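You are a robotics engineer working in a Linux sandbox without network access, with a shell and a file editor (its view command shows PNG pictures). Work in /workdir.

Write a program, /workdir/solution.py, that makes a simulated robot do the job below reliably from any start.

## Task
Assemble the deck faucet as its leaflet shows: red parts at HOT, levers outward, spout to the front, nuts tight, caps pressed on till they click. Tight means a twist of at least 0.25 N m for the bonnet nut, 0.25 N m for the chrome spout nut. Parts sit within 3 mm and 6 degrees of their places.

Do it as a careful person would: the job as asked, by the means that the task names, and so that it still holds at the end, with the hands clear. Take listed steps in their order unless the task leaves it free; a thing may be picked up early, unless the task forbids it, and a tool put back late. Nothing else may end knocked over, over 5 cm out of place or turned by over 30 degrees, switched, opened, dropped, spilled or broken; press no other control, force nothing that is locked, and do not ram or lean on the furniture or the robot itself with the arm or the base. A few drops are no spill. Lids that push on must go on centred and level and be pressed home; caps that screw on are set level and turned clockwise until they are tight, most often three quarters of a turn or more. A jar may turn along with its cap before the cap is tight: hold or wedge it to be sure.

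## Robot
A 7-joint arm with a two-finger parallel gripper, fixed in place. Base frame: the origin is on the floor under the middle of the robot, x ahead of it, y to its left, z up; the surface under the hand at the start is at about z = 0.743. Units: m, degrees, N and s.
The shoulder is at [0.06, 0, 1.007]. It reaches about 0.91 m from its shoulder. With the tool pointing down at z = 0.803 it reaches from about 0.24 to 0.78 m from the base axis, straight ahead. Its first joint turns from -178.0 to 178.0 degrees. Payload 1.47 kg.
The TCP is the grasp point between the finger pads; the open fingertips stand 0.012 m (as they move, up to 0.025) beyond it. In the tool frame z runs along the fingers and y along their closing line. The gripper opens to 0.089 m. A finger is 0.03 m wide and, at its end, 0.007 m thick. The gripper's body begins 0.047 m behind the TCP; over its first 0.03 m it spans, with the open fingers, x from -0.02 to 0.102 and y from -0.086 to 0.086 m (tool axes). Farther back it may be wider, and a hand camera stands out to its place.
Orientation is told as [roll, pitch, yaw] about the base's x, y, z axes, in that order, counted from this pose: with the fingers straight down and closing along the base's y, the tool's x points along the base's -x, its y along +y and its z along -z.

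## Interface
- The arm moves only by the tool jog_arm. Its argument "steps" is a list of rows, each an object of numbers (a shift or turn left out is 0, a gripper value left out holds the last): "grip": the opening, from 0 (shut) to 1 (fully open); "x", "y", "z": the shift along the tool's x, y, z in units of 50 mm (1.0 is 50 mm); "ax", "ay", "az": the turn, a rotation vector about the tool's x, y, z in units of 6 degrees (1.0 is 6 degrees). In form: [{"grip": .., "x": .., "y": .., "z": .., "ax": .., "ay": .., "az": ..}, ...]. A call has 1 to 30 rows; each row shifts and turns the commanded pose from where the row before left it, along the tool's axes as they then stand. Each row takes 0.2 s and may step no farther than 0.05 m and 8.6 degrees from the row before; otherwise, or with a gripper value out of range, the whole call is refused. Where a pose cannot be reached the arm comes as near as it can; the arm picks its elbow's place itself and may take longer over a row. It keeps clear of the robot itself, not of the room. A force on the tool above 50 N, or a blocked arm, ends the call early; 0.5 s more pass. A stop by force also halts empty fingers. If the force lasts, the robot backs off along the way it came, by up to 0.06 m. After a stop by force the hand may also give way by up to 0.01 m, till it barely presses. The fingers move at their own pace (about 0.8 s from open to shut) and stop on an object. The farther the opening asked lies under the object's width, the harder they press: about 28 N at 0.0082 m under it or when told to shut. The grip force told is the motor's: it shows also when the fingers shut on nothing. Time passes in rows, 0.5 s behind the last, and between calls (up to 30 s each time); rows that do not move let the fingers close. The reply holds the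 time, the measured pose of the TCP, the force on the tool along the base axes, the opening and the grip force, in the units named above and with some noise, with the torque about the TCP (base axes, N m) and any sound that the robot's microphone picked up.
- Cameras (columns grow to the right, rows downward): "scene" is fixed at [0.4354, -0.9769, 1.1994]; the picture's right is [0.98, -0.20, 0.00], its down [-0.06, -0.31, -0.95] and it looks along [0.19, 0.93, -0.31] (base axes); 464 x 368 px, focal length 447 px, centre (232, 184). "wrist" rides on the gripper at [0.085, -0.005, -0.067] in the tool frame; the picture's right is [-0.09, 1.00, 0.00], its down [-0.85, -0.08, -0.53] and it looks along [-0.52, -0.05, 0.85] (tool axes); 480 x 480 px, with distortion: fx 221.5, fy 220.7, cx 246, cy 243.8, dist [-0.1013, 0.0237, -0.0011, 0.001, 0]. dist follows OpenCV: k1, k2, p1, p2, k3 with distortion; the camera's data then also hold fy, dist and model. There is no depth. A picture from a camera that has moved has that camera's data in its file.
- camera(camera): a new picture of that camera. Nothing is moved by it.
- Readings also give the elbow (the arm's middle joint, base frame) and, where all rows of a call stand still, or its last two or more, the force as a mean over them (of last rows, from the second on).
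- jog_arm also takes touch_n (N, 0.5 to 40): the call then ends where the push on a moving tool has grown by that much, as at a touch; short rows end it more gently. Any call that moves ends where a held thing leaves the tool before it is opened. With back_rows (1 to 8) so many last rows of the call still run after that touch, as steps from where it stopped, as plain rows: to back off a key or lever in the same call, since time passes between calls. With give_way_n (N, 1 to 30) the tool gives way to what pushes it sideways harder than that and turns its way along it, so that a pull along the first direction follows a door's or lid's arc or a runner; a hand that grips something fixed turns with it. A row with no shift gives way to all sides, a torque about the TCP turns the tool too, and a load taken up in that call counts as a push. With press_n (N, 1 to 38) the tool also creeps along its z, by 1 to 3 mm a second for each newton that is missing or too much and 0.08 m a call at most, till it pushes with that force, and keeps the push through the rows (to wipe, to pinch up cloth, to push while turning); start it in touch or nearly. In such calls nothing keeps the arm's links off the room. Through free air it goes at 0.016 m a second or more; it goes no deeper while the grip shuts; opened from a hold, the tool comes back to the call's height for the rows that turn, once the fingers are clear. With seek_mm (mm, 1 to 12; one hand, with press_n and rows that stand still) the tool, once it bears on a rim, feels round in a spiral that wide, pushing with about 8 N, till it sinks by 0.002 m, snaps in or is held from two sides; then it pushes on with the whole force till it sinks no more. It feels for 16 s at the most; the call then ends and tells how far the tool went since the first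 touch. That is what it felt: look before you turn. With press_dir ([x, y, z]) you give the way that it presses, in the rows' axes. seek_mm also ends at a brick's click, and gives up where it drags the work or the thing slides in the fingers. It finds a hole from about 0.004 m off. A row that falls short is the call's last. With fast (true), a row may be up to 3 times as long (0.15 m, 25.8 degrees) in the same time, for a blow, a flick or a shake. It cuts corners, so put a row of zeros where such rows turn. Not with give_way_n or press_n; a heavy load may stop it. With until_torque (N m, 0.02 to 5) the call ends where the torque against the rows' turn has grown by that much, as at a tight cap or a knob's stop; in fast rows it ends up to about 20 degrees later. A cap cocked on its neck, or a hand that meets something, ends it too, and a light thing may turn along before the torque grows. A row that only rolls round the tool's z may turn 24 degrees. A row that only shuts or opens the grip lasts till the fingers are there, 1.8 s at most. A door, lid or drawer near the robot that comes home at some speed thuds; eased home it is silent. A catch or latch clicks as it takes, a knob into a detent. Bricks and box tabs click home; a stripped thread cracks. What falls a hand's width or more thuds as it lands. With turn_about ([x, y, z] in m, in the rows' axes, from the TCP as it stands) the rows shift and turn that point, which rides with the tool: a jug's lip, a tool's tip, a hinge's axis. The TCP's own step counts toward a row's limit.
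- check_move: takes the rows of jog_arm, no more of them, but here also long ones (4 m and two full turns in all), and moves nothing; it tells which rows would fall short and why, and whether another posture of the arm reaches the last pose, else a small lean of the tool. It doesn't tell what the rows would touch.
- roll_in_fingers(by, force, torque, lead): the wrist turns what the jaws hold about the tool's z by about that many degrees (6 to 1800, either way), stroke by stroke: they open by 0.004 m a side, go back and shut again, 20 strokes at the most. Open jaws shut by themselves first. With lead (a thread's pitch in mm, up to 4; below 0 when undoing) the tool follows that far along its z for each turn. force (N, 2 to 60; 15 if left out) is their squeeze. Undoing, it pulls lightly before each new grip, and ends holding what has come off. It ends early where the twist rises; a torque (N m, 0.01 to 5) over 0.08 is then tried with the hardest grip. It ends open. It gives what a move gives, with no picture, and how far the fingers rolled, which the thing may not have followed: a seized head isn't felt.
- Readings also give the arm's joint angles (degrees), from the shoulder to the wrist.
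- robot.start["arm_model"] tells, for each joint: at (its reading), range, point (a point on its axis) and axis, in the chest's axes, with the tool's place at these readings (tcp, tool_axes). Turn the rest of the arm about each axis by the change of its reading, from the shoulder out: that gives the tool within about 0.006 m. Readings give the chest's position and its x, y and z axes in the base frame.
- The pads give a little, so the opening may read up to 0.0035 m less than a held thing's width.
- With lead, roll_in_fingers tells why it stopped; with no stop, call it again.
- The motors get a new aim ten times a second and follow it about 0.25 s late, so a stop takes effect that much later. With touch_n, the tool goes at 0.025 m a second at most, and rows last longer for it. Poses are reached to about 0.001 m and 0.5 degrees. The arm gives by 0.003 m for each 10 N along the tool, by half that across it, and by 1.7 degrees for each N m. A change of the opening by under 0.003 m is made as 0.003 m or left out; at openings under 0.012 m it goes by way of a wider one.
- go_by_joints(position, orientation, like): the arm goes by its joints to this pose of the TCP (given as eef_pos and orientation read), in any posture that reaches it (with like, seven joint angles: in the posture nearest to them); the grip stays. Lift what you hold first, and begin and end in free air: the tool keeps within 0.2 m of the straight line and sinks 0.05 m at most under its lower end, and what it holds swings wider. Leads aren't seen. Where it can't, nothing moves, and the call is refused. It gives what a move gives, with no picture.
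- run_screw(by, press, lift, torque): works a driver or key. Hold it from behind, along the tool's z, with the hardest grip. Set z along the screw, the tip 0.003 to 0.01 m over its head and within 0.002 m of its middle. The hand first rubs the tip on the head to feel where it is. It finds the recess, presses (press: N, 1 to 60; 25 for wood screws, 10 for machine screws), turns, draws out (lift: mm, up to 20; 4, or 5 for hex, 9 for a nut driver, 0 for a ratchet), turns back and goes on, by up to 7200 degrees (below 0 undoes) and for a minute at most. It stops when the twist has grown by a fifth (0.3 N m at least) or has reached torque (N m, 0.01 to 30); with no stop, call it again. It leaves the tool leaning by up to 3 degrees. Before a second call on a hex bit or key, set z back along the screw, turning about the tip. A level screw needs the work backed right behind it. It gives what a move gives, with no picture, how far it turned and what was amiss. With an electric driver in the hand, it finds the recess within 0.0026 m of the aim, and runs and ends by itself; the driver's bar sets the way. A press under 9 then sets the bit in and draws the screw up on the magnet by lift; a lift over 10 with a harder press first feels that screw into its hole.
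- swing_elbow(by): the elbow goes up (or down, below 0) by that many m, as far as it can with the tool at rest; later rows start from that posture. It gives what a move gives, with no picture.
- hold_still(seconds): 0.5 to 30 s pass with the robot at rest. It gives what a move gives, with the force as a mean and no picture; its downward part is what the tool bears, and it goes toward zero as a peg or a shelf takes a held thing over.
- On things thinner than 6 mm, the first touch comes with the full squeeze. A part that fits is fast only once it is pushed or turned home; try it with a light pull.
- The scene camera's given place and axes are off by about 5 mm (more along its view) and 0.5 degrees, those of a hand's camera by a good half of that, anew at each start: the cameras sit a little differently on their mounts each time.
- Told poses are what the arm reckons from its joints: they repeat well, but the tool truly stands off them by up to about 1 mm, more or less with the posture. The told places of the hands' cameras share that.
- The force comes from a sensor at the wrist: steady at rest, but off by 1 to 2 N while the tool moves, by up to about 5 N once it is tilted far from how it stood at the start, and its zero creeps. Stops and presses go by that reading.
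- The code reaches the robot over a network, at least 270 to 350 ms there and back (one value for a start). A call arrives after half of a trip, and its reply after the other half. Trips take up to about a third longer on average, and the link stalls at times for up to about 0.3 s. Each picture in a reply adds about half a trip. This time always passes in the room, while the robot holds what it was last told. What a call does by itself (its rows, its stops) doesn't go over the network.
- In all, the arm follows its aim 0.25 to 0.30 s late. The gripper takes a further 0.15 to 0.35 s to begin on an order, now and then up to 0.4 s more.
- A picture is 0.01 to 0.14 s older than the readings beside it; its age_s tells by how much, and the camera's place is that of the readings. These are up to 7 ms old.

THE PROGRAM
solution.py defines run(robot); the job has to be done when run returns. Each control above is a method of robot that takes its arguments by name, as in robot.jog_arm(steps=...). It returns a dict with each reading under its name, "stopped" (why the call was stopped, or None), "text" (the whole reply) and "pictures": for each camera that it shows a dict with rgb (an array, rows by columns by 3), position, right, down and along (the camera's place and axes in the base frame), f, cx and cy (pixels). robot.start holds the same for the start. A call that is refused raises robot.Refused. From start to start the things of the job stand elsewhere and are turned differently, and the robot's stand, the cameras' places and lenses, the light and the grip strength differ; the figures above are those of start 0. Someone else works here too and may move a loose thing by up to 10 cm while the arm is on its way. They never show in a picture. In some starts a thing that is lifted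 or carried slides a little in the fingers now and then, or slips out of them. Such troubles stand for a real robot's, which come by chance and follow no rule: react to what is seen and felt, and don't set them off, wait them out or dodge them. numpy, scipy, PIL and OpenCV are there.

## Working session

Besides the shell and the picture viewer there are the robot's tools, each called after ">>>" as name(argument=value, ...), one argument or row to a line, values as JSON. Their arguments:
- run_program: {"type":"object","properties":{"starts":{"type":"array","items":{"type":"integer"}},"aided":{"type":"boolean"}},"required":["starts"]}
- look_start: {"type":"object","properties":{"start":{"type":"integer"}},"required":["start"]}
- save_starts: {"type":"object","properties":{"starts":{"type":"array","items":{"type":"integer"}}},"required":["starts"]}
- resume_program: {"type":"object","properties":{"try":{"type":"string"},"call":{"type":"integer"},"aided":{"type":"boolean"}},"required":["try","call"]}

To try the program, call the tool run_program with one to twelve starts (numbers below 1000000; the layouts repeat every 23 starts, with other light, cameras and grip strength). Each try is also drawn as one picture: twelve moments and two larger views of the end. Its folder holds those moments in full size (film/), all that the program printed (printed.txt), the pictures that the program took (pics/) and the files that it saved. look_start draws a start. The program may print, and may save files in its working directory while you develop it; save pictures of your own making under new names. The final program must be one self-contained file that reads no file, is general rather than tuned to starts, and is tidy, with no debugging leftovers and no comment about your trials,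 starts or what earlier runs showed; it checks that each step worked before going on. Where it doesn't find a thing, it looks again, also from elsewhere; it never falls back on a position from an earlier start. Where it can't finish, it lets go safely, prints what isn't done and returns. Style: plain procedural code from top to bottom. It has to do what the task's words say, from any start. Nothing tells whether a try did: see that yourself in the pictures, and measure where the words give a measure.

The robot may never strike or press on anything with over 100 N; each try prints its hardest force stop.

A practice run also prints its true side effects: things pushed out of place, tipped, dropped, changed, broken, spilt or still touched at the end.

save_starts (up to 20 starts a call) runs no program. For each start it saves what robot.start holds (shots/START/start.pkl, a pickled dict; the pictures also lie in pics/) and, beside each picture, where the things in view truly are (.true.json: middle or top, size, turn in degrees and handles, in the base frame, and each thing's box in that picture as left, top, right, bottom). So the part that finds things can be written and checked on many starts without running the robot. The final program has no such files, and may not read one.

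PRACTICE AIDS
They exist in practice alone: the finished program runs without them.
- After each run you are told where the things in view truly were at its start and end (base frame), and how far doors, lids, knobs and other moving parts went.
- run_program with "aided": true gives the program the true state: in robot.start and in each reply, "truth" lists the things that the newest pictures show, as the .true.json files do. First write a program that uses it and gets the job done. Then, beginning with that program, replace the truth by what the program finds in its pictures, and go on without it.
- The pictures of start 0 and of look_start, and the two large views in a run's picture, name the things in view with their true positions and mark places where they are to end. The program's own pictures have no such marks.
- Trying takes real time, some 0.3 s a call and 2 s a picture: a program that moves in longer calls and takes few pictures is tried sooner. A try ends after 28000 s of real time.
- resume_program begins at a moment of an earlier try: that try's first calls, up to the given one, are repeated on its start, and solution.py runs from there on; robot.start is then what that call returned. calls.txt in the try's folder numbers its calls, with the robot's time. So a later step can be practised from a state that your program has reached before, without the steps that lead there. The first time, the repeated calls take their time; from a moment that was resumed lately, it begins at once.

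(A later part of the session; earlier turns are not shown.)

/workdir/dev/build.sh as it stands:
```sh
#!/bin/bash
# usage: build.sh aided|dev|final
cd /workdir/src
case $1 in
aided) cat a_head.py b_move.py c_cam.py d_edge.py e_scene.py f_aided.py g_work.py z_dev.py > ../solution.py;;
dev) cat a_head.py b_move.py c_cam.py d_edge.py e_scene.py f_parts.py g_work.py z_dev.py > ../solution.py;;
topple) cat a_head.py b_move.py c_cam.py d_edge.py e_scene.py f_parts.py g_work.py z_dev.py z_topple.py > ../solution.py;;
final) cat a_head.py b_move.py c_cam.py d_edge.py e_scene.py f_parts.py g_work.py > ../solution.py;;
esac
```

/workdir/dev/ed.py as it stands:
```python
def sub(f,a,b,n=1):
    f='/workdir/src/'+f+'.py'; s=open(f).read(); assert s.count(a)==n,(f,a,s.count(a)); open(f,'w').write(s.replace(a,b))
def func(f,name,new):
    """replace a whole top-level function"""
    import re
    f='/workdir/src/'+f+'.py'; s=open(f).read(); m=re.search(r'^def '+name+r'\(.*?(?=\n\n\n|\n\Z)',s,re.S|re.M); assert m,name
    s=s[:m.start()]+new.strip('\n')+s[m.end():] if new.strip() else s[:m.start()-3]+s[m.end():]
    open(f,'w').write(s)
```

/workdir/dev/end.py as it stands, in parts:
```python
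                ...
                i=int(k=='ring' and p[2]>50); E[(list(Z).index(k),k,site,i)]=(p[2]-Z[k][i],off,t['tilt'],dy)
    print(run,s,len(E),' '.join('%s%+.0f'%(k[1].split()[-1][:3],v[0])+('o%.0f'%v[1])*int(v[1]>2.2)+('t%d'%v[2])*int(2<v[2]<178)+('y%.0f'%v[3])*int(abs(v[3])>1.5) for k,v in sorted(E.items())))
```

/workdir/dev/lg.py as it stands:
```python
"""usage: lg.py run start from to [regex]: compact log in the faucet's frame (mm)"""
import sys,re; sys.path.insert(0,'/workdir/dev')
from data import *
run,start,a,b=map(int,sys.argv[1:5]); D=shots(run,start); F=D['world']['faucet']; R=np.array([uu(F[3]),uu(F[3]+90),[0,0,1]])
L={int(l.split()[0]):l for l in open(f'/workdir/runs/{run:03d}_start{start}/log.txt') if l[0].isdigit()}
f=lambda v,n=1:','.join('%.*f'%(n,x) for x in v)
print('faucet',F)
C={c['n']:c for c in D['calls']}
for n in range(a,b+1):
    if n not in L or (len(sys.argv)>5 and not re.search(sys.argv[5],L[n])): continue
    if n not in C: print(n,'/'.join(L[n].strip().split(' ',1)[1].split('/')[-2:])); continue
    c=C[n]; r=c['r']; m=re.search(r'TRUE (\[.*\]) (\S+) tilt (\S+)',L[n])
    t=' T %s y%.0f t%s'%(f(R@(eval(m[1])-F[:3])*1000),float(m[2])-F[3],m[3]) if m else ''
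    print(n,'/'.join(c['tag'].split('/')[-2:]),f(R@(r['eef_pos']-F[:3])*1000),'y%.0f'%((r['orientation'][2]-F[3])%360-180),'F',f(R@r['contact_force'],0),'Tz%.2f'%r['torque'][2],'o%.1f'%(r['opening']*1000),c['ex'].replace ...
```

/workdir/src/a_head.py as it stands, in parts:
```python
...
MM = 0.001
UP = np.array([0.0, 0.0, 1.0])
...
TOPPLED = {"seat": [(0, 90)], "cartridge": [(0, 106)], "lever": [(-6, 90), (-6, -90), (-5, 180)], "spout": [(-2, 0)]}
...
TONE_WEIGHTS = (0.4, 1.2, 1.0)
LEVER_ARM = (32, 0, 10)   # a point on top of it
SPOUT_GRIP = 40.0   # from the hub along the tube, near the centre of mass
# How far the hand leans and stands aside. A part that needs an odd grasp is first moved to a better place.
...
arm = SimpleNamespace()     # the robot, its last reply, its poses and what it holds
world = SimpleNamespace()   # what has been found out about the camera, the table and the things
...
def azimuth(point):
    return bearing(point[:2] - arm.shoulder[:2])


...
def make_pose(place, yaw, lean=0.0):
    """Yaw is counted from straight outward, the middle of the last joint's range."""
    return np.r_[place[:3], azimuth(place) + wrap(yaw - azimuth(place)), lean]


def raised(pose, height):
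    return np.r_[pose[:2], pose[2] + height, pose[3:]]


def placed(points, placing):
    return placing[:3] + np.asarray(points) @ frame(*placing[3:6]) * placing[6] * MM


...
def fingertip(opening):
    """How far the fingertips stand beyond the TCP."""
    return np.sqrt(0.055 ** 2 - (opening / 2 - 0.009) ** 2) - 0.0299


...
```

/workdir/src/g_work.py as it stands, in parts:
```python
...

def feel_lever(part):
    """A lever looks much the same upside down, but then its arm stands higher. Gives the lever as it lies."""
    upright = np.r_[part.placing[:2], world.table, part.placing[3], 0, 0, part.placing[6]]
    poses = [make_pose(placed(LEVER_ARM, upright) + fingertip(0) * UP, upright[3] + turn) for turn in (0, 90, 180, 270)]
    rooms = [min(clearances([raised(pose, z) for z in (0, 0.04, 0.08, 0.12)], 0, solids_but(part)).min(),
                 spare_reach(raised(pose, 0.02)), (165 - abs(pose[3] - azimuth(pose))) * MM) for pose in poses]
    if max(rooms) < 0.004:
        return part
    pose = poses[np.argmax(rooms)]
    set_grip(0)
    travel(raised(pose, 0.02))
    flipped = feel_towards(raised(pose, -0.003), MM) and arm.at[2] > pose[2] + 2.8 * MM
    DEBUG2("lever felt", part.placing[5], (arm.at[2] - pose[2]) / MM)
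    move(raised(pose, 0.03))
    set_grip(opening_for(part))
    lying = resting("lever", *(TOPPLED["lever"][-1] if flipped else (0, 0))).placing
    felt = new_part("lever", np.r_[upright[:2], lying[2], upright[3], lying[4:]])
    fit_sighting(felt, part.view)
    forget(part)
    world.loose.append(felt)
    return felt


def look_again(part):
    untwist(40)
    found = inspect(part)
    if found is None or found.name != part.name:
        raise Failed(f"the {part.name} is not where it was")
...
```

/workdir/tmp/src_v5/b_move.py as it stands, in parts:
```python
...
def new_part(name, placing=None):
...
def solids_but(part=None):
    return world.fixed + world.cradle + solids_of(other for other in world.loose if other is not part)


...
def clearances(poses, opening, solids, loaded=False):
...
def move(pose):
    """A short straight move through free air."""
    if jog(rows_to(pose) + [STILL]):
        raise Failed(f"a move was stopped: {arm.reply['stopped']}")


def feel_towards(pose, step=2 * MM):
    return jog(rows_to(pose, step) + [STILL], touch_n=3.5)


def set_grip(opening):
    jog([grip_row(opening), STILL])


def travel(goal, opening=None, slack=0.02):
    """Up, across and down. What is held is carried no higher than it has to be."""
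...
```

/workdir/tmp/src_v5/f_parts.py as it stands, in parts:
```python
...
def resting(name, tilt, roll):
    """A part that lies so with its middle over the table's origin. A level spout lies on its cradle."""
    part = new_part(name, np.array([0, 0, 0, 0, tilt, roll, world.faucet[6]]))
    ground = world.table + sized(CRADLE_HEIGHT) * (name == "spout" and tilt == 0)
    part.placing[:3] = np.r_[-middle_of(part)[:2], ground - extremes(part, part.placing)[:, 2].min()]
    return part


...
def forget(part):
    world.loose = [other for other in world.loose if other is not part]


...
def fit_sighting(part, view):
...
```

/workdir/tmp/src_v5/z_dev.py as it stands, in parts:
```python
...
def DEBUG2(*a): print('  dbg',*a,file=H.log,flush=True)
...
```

>>> resume_program(
  try="031_start60",
  call=326,
  aided=true,
)

```text
start 60: the program ran to its end; ended at 1154 s after 159 calls; force stops 0; side effects: none; picture: runs/034_start60/film.png
truly, at the start (base frame, m): rubber valve seat middle [0.496, -0.211, 0.754], turned -151.0 degrees; red valve cartridge middle [0.604, -0.265, 0.771], turned -85.0 degrees; chrome valve cover middle [0.681, -0.301, 0.761], turned -131.0 degrees; faucet lever middle [0.697, -0.12, 0.754], turned -35.0 degrees; white bearing ring middle [0.504, -0.298, 0.75], turned -145.0 degrees; rubber valve seat middle [0.325, -0.667, 0.754], turned -110.0 degrees; blue valve cartridge middle [0.392, -0.617, 0.771], turned -136.0 degrees; chrome valve cover middle [0.388, -0.749, 0.761], turned -153.0 degrees; faucet lever middle [0.27, -0.807, 0.754], turned -42.0 degrees; white bearing ring middle [0.288, -0.499, 0.75], turned -154.0 degrees; swing spout middle [0.4, -0.403, 0.779], turned -36.0 degrees; bonnet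 nut middle [0.631, -0.404, 0.753], turned -94.0 degrees; red index button middle [0.255, -0.634, 0.752], turned -96.0 degrees; bonnet nut middle [0.227, -0.593, 0.753], turned -115.0 degrees; blue index button middle [0.53, -0.224, 0.752], turned -89.0 degrees; chrome spout nut middle [0.636, -0.186, 0.752], turned -117.0 degrees
truly, at the end (base frame, m): red valve cartridge middle [0.551, -0.398, 0.849], turned -126.0 degrees; chrome valve cover middle [0.552, -0.399, 0.835], turned -141.0 degrees; faucet lever middle [0.566, -0.379, 0.858], turned 54.0 degrees; white bearing ring middle [0.504, -0.298, 0.75], turned -145.0 degrees; blue valve cartridge middle [0.441, -0.551, 0.849], turned -126.0 degrees; chrome valve cover middle [0.441, -0.552, 0.835], turned -118.0 degrees; faucet lever middle [0.427, -0.571, 0.858], turned -126.0 degrees; white bearing ring middle [0.288, -0.499, 0.75], turned -154.0 degrees; swing spout middle [0.4, -0.403, 0.779], turned -36.0 degrees; red index button middle [0.255, -0.634, 0.752], turned -96.0 degrees; blue index button middle [0.53, -0.224, 0.752], turned -89.0 degrees; chrome spout nut middle [0.636, -0.187, 0.752], turned -117.0 degrees; black dome cap middle [0.318, -0.564, 0.754], turned -118.0 degrees
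98 the lever slipped out of the fingers.
155 Stopped: end of test. Not done: red button at HOT, blue button
```

```bash
cd /workdir; python3 dev/lg.py 34 60 0 200 'close_on|let_go/set|stand_up|feel_lever' | cut -c1-140 | head -60; grep -E 'dbg lever felt|guess lever' runs/034_start60/log.txt
```

```text
faucet [  0.496   -0.4749   0.8056 -35.7933   0.       0.       0.9314]
39 feel_lever/set_grip -103.5,326.3,58.1 y20 F 1,-0,-0 Tz0.02 o0.0  T -26.9,355.3,-53.6 y20 t175
40 feel_lever/travel -21.5,357.7,-5.6 y111 F 1,0,-0 Tz0.00 o0.0  T -26.9,355.3,-53.6 y20 t175
41 feel_lever/feel_towards -20.9,357.8,-21.8 y111 F 0,-0,0 Tz0.00 o0.0 row 20: touch T -26.1,355.9,-53.6 y20 t175
42 feel_lever/move -20.5,358.0,5.4 y111 F 1,-0,-0 Tz-0.01 o0.0  T -26.1,355.9,-53.6 y20 t175
43 feel_lever/set_grip -20.9,357.7,4.8 y111 F 0,-0,-0 Tz-0.01 o85.6  T -26.1,355.9,-53.6 y20 t175
48 close_on/set_grip -30.9,366.6,-36.3 y111 F 1,-0,-0 Tz-0.01 o74.4  T -26.9,355.3,-53.6 y20 t175
52 let_go/set_grip -47.0,445.4,-36.3 y117 F 1,0,-0 Tz-0.01 o85.2  T -42.0,434.4,-53.6 y26 t175
56 feel_lever/set_grip -11.3,348.2,59.6 y117 F 0,-0,-0 Tz-0.01 o0.0  T -42.0,434.4,-53.6 y26 t175
57 feel_lever/travel -37.2,437.1,-5.9 y26 F 0,-0,-0 Tz-0.01 o0.0  T -42.0,434.4,-53.6 y26 t175
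58 feel_lever/feel_towards -36.8,437.6,-20.6 y26 F -0,-0,2 Tz0.00 o0.0 row 19: touch T -41.2,435.0,-53.6 y26 t175
59 feel_lever/move -36.2,437.4,5.5 y26 F 0,-0,-0 Tz-0.01 o0.0  T -41.2,435.0,-53.6 y26 t175
60 feel_lever/set_grip -36.3,437.3,5.0 y26 F 0,-0,-0 Tz-0.01 o36.8  T -41.2,435.0,-53.6 y26 t175
65 close_on/set_grip -41.9,435.1,-38.1 y116 F 1,-0,-0 Tz-0.01 o74.4  T -42.0,434.4,-53.6 y26 t175
67 stand_up/travel -184.7,305.3,-21.5 y21 F 0,-0,-1 Tz-0.01 o74.4  T -184.7,305.6,-36.6 y-68 t175
68 stand_up/feel_towards -184.0,305.6,-37.9 y21 F 0,-0,0 Tz-0.01 o74.4 row 14: touch T -184.1,304.8,-52.6 y-68 t175
69 stand_up/move -184.2,305.6,-37.2 y21 F 0,-0,-1 Tz-0.01 o74.4  T -184.1,304.8,-52.6 y-68 t175
70 stand_up/set_grip -184.2,305.6,-37.1 y21 F 0,-0,-0 Tz-0.01 o78.0  T -184.1,304.8,-53.6 y-68 t175
71 fetch/stand_up -191.4,302.1,-34.4 y21 F 3,0,-0 Tz0.12 o78.4  T -184.1,304.8,-53.6 y-68 t175
72 stand_up/set_grip -191.4,302.0,-34.6 y21 F 3,-0,-0 Tz0.14 o74.4  T -184.1,304.8,-53.6 y-68 t175
73 fetch/stand_up -170.1,309.7,-16.8 y21 F -0,1,-1 Tz0.03 o74.4  T -187.3,302.5,-24.6 y-74 t90
74 stand_up/feel_towards -169.4,310.1,-36.4 y21 F -1,1,-0 Tz0.05 o74.4 row 16: touch T -186.5,303.1,-44.6 y-74 t90
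75 stand_up/move -169.5,310.1,-35.6 y21 F -1,1,-1 Tz0.04 o74.4  T -186.5,303.1,-43.6 y-74 t90
76 stand_up/set_grip -169.3,310.2,-35.5 y21 F -1,1,-0 Tz0.05 o78.4  T -188.9,301.3,-49.6 y-80 t90
77 fetch/stand_up -193.1,301.8,-35.0 y21 F 3,-0,-1 Tz0.16 o78.4  T -188.7,302.7,-49.6 y-80 t90
78 stand_up/set_grip -192.9,302.2,-34.7 y21 F 3,0,-0 Tz0.14 o74.8  T -189.3,303.5,-49.6 y-79 t90
79 fetch/stand_up -172.9,309.0,-11.3 y21 F -0,1,-1 Tz0.04 o74.8  T -186.5,303.1,-15.6 y-74 t11
80 stand_up/feel_towards -172.2,310.2,-36.6 y21 F -1,0,-0 Tz0.04 o74.8 row 20: touch T -185.5,305.1,-40.6 y-74 t11
81 stand_up/move -172.3,310.2,-35.6 y21 F -0,1,-1 Tz0.04 o74.8  T -185.5,305.1,-39.6 y-74 t11
82 stand_up/set_grip -172.2,310.2,-35.5 y21 F -0,0,-1 Tz0.03 o78.4  T -184.9,304.2,-51.6 y-74 t0
83 stand_up/set_grip -172.2,310.2,-35.6 y21 F -0,1,-1 Tz0.03 o88.4  T -184.9,304.2,-51.6 y-74 t0
84 stand_up/move -172.0,310.1,24.5 y21 F -0,1,-1 Tz0.04 o88.4  T -184.9,304.2,-51.6 y-74 t0
87 feel_lever/set_grip -275.5,304.1,59.8 y0 F 0,-0,-0 Tz-0.01 o0.0  T -184.9,304.2,-51.6 y-74 t0
88 feel_lever/travel -182.0,298.3,-5.1 y17 F 0,-0,-0 Tz0.00 o0.0  T -184.9,304.2,-51.6 y-74 t0
89 feel_lever/feel_towards -181.7,298.6,-24.9 y17 F -0,-0,2 Tz-0.01 o0.0 row 23: touch T -184.9,304.2,-51.6 y-74 t0
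90 feel_lever/move -182.6,298.6,5.0 y17 F 1,-0,-0 Tz0.00 o0.0  T -184.9,304.2,-51.6 y-74 t0
91 feel_lever/set_grip -182.6,298.8,4.9 y17 F 1,-0,-0 Tz-0.01 o36.8  T -184.9,304.2,-51.6 y-74 t0
96 close_on/set_grip -191.1,327.7,-30.9 y107 F 1,-0,-0 Tz-0.01 o24.8  T -184.9,304.2,-51.6 y-74 t0
120 feel_lever/set_grip -224.6,314.1,59.6 y-23 F 0,-0,-1 Tz0.00 o0.0  T -145.6,268.5,-51.6 y-112 t0
121 feel_lever/travel -147.7,263.4,-5.4 y-113 F 0,-0,-1 Tz-0.01 o0.0  T -145.6,268.5,-51.6 y-112 t0
122 feel_lever/feel_towards -147.4,263.1,-24.8 y-113 F 0,-0,-0 Tz-0.01 o0.0 row 22: touch T -145.6,268.5,-51.6 y-112 t0
123 feel_lever/move -148.4,263.2,4.7 y-113 F 0,-0,-0 Tz-0.01 o0.0  T -145.6,268.5,-51.6 y-112 t0
124 feel_lever/set_grip -148.4,263.2,4.5 y-113 F 0,-0,-1 Tz-0.01 o86.0  T -145.6,268.5,-51.6 y-112 t0
129 close_on/set_grip -136.7,290.8,-31.3 y67 F 0,-0,-0 Tz-0.01 o24.8  T -145.8,267.1,-51.6 y-111 t0
136 let_go/set_grip 0.4,93.6,74.2 y-90 F 0,-0,-0 Tz-0.01 o36.8  T 0.7,118.7,52.4 y90 t3
140 feel_lever/set_grip -342.4,-261.6,59.0 y-14 F 0,-0,-0 Tz-0.01 o0.0  T -230.8,-288.6,-51.6 y-13 t0
141 feel_lever/travel -225.7,-290.1,-5.2 y-104 F 0,-0,-0 Tz-0.02 o0.0  T -230.8,-288.6,-51.6 y-13 t0
142 feel_lever/feel_towards -225.1,-291.0,-24.8 y-104 F 0,-0,-0 Tz-0.01 o0.0 row 23: touch T -230.3,-289.4,-51.6 y-13 t0
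143 feel_lever/move -224.9,-290.6,5.3 y-104 F 0,-0,-0 Tz-0.01 o0.0  T -230.3,-289.4,-51.6 y-13 t0
144 feel_lever/set_grip -225.1,-290.4,4.1 y-104 F 0,-0,-0 Tz-0.01 o36.8  T -230.3,-289.4,-51.6 y-13 t0
149 close_on/set_grip -253.7,-284.1,-31.2 y-14 F 0,-0,-0 Tz-0.01 o24.8  T -230.3,-289.4,-51.6 y-12 t0
154 let_go/set_grip 0.3,-94.5,74.0 y-90 F 0,-0,-0 Tz-0.01 o36.8  T 0.2,-118.3,52.4 y-90 t3
  guess lever 0.92 [ 0.125 -0.558] -> lever r0 m1.74 l0.88 q0.52 e25 [-0.  2.] | lever r180 m1.72 l0.88 q0.48 e23 [-0.  2.]
  guess lever 0.82 [ 0.661 -0.163] -> lever r180 m1.75 l0.82 q0.66 e42 [-2. -2.] | lever r0 m1.74 l0.82 q0.65 e39 [-2. -2.]
  guess lever 0.82 [ 0.66  -0.165] -> lever r180 m1.81 l0.87 q0.67 e34 [-0.  0.] | lever r0 m1.79 l0.87 q0.64 e31 [-0.  0.]
  dbg lever felt 180.0 3.40688507539888
  guess lever 0.00 [ 0.693 -0.094] -> lever r0 m1.75 l0.81 q0.68 e43 [-0.  1.] | lever r180 m1.75 l0.81 q0.67 e40 [0. 1.]
  dbg lever felt 0.0 4.606885075398859
  guess lever 0.00 [ 0.525 -0.12 ] -> lever r0 m1.80 l0.89 q0.63 e38 [ 8. 22.] | lever r180 m1.80 l0.89 q0.61 e36 [ 8. 22.]
  dbg lever felt 0.0 0.3068850753987773
  guess lever 0.93 [ 0.555 -0.159] -> lever r180 m1.84 l0.90 q0.68 e46 [-0. -1.] | lever r0 m1.83 l0.90 q0.68 e42 [-0. -1.]
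  guess lever 0.90 [ 0.555 -0.16 ] -> lever r180 m1.83 l0.90 q0.66 e43 [1. 0.] | lever r0 m1.82 l0.90 q0.65 e42 [1. 0.]
  dbg lever felt 180.0 0.4068850753988773
  guess lever 0.88 [ 0.124 -0.557] -> lever r0 m1.75 l0.87 q0.56 e34 [-0.  0.] | lever r180 m1.73 l0.87 q0.51 e31 [-0.  0.]
  dbg lever felt 0.0 0.4068850753988773
```

```bash
cd /workdir; cat > tmp/e.py <<'EOF'
exec(open('dev/ed.py').read())
func('g_work','feel_lever','''
def feel_lever(part):
    """A lever looks much the same upside down, but then its arm is nearly level with the top of its hub."""
    upright = np.r_[part.placing[:2], world.table, part.placing[3], 0, 0, part.placing[6]]
    tops = placed([(32, 0, 10), (0, 0, part.height)], upright) + fingertip(0) * UP
    for turn in (90, 270, 0, 180):
        poses = [make_pose(top, upright[3] + turn) for top in tops]
        way_down = [raised(pose, z) for pose in poses for z in (0, 0.04, 0.08, 0.12)]
        reached = abs(poses[0][3] - azimuth(poses[0])) < 150 and min(map(spare_reach, way_down[1::4])) > 0.005
        if reached and clearances(way_down, 0, solids_but(part)).min() > 0.004:
            break
    else:
        return part
    set_grip(0)
    excess = []
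    for pose in poses:
        travel(raised(pose, 0.02))
        feel_towards(raised(pose, -0.004), MM)
        excess.append(arm.at[2] - pose[2])
        move(raised(pose, 0.03))
    DEBUG2("lever felt", part.placing[5], np.array(excess) / MM)
    lying = resting("lever", *(TOPPLED["lever"][-1] if excess[0] - excess[1] > 1.6 * MM else (0, 0))).placing
    forget(part)
    world.loose.append(new_part("lever", np.r_[upright[:2], lying[2], upright[3], lying[4:]]))
    fit_sighting(world.loose[-1], part.view)
    return world.loose[-1]
''')
sub('a_head','LEVER_ARM = (32, 0, 10)   # a point on top of it\n','')
EOF
python3 tmp/e.py; python3 dev/resume.py 31 60 8 10
```

```text
(no output)
```

>>> resume_program(
  try="031_start60",
  call=326,
  aided=true,
)

```text
start 60: the program ran to its end; ended at 1097 s after 132 calls; force stops 0; side effects: none; picture: runs/035_start60/film.png
truly, at the start (base frame, m): rubber valve seat middle [0.496, -0.211, 0.754], turned -151.0 degrees; red valve cartridge middle [0.604, -0.265, 0.771], turned -85.0 degrees; chrome valve cover middle [0.681, -0.301, 0.761], turned -131.0 degrees; faucet lever middle [0.697, -0.12, 0.754], turned -35.0 degrees; white bearing ring middle [0.504, -0.298, 0.75], turned -145.0 degrees; rubber valve seat middle [0.325, -0.667, 0.754], turned -110.0 degrees; blue valve cartridge middle [0.392, -0.617, 0.771], turned -136.0 degrees; chrome valve cover middle [0.388, -0.749, 0.761], turned -153.0 degrees; faucet lever middle [0.27, -0.807, 0.754], turned -42.0 degrees; white bearing ring middle [0.288, -0.499, 0.75], turned -154.0 degrees; swing spout middle [0.4, -0.403, 0.779], turned -36.0 degrees; bonnet nut middle [0.631, -0.404, 0.753], turned -94.0 degrees; red index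 button middle [0.255, -0.634, 0.752], turned -96.0 degrees; bonnet nut middle [0.227, -0.593, 0.753], turned -115.0 degrees; blue index button middle [0.53, -0.224, 0.752], turned -89.0 degrees; chrome spout nut middle [0.636, -0.186, 0.752], turned -117.0 degrees
truly, at the end (base frame, m): red valve cartridge middle [0.551, -0.398, 0.849], turned -126.0 degrees; chrome valve cover middle [0.552, -0.399, 0.835], turned -141.0 degrees; faucet lever middle [0.566, -0.379, 0.858], turned 54.0 degrees; white bearing ring middle [0.504, -0.298, 0.75], turned -145.0 degrees; blue valve cartridge middle [0.441, -0.551, 0.849], turned -126.0 degrees; chrome valve cover middle [0.441, -0.552, 0.835], turned -118.0 degrees; faucet lever middle [0.426, -0.571, 0.858], turned -126.0 degrees; white bearing ring middle [0.288, -0.499, 0.75], turned -154.0 degrees; swing spout middle [0.4, -0.403, 0.779], turned -36.0 degrees; red index button middle [0.255, -0.634, 0.752], turned -96.0 degrees; blue index button middle [0.53, -0.224, 0.752], turned -89.0 degrees; chrome spout nut middle [0.636, -0.187, 0.752], turned -117.0 degrees; black dome cap middle [0.318, -0.564, 0.754], turned -118.0 degrees
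128 Stopped: end of test. Not done: red button at HOT, blue button
```

```bash
cd /workdir; python3 dev/lg.py 35 60 0 200 'close_on|let_go/set|feel_lever/feel' | cut -c1-140 | head -60; grep -E 'dbg lever felt' runs/035_start60/log.txt
```

```text
faucet [  0.496   -0.4749   0.8056 -35.7933   0.       0.       0.9314]
41 feel_lever/feel_towards -20.4,357.6,-21.7 y111 F 0,-0,-0 Tz-0.01 o0.0 row 20: touch T -26.1,355.9,-53.6 y20 t175
44 feel_lever/feel_towards -48.5,346.8,-20.1 y111 F 0,-0,0 Tz-0.01 o0.0 row 25: touch T -26.1,355.9,-52.6 y20 t180
50 close_on/set_grip -30.2,366.6,-36.9 y111 F 1,0,2 Tz-0.01 o74.4  T -26.1,355.9,-53.6 y20 t175
54 let_go/set_grip -46.7,445.6,-36.5 y116 F 0,-0,-0 Tz-0.01 o86.0  T -41.2,435.0,-53.6 y26 t175
60 feel_lever/feel_towards -36.4,437.8,-21.6 y115 F 1,-0,0 Tz-0.01 o0.0 row 20: touch T -41.2,435.0,-53.6 y26 t175
63 feel_lever/feel_towards -63.4,425.0,-20.3 y115 F 0,-0,0 Tz0.00 o0.0 row 25: touch T -41.2,435.0,-51.6 y26 t180
69 close_on/set_grip -40.5,435.6,-38.0 y115 F 1,-0,-0 Tz-0.01 o74.0  T -40.4,435.6,-52.6 y26 t175
93 feel_lever/feel_towards -184.8,297.9,-25.0 y16 F 1,-0,-0 Tz-0.01 o0.0 row 23: touch T -185.7,303.7,-51.6 y-73 t0
96 feel_lever/feel_towards -193.7,326.5,-20.3 y16 F 0,-0,-0 Tz-0.01 o0.0 row 24: touch T -185.7,303.7,-51.6 y-73 t0
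102 close_on/set_grip -193.2,326.6,-30.9 y106 F 1,-0,-0 Tz0.01 o24.8  T -185.7,303.7,-51.6 y-73 t0
107 let_go/set_grip 0.3,95.0,74.6 y-90 F 1,-0,-0 Tz-0.01 o36.8  T 0.7,118.7,52.4 y90 t3
113 feel_lever/feel_towards -224.9,-289.0,-25.0 y77 F 0,-0,-0 Tz0.00 o0.0 row 24: touch T -230.3,-289.4,-51.6 y-13 t0
116 feel_lever/feel_towards -253.5,-283.7,-20.3 y77 F 0,0,1 Tz-0.01 o0.0 row 23: touch T -230.3,-289.4,-51.6 y-13 t0
122 close_on/set_grip -254.1,-283.0,-31.2 y-13 F 0,-0,-0 Tz-0.01 o24.8  T -230.8,-288.6,-51.6 y-13 t0
127 let_go/set_grip -0.4,-93.2,74.3 y-90 F 0,-0,-0 Tz-0.01 o36.8  T -0.6,-118.9,52.4 y-90 t3
  dbg lever felt 0.0 [ 3.5069 -0.4818]
  dbg lever felt 0.0 [ 3.6069 -0.6818]
  dbg lever felt 0.0 [ 0.2069 -0.6818]
  dbg lever felt 0.0 [ 0.2069 -0.6818]
```

```bash
cd /workdir; cat > tmp/e.py <<'EOF'
exec(open('dev/ed.py').read())
sub('g_work','> 1.6 * MM else','> 2.4 * MM else')
EOF
python3 tmp/e.py; sed -i "s/int(2<v\[2\]<178)/int(3<v[2]<(181 if k[1] in ('lever','cover','cap','bonnet nut','red button','blue button') else 177))/" dev/end.py; dev/build.sh dev
```

```text
(no output)
```

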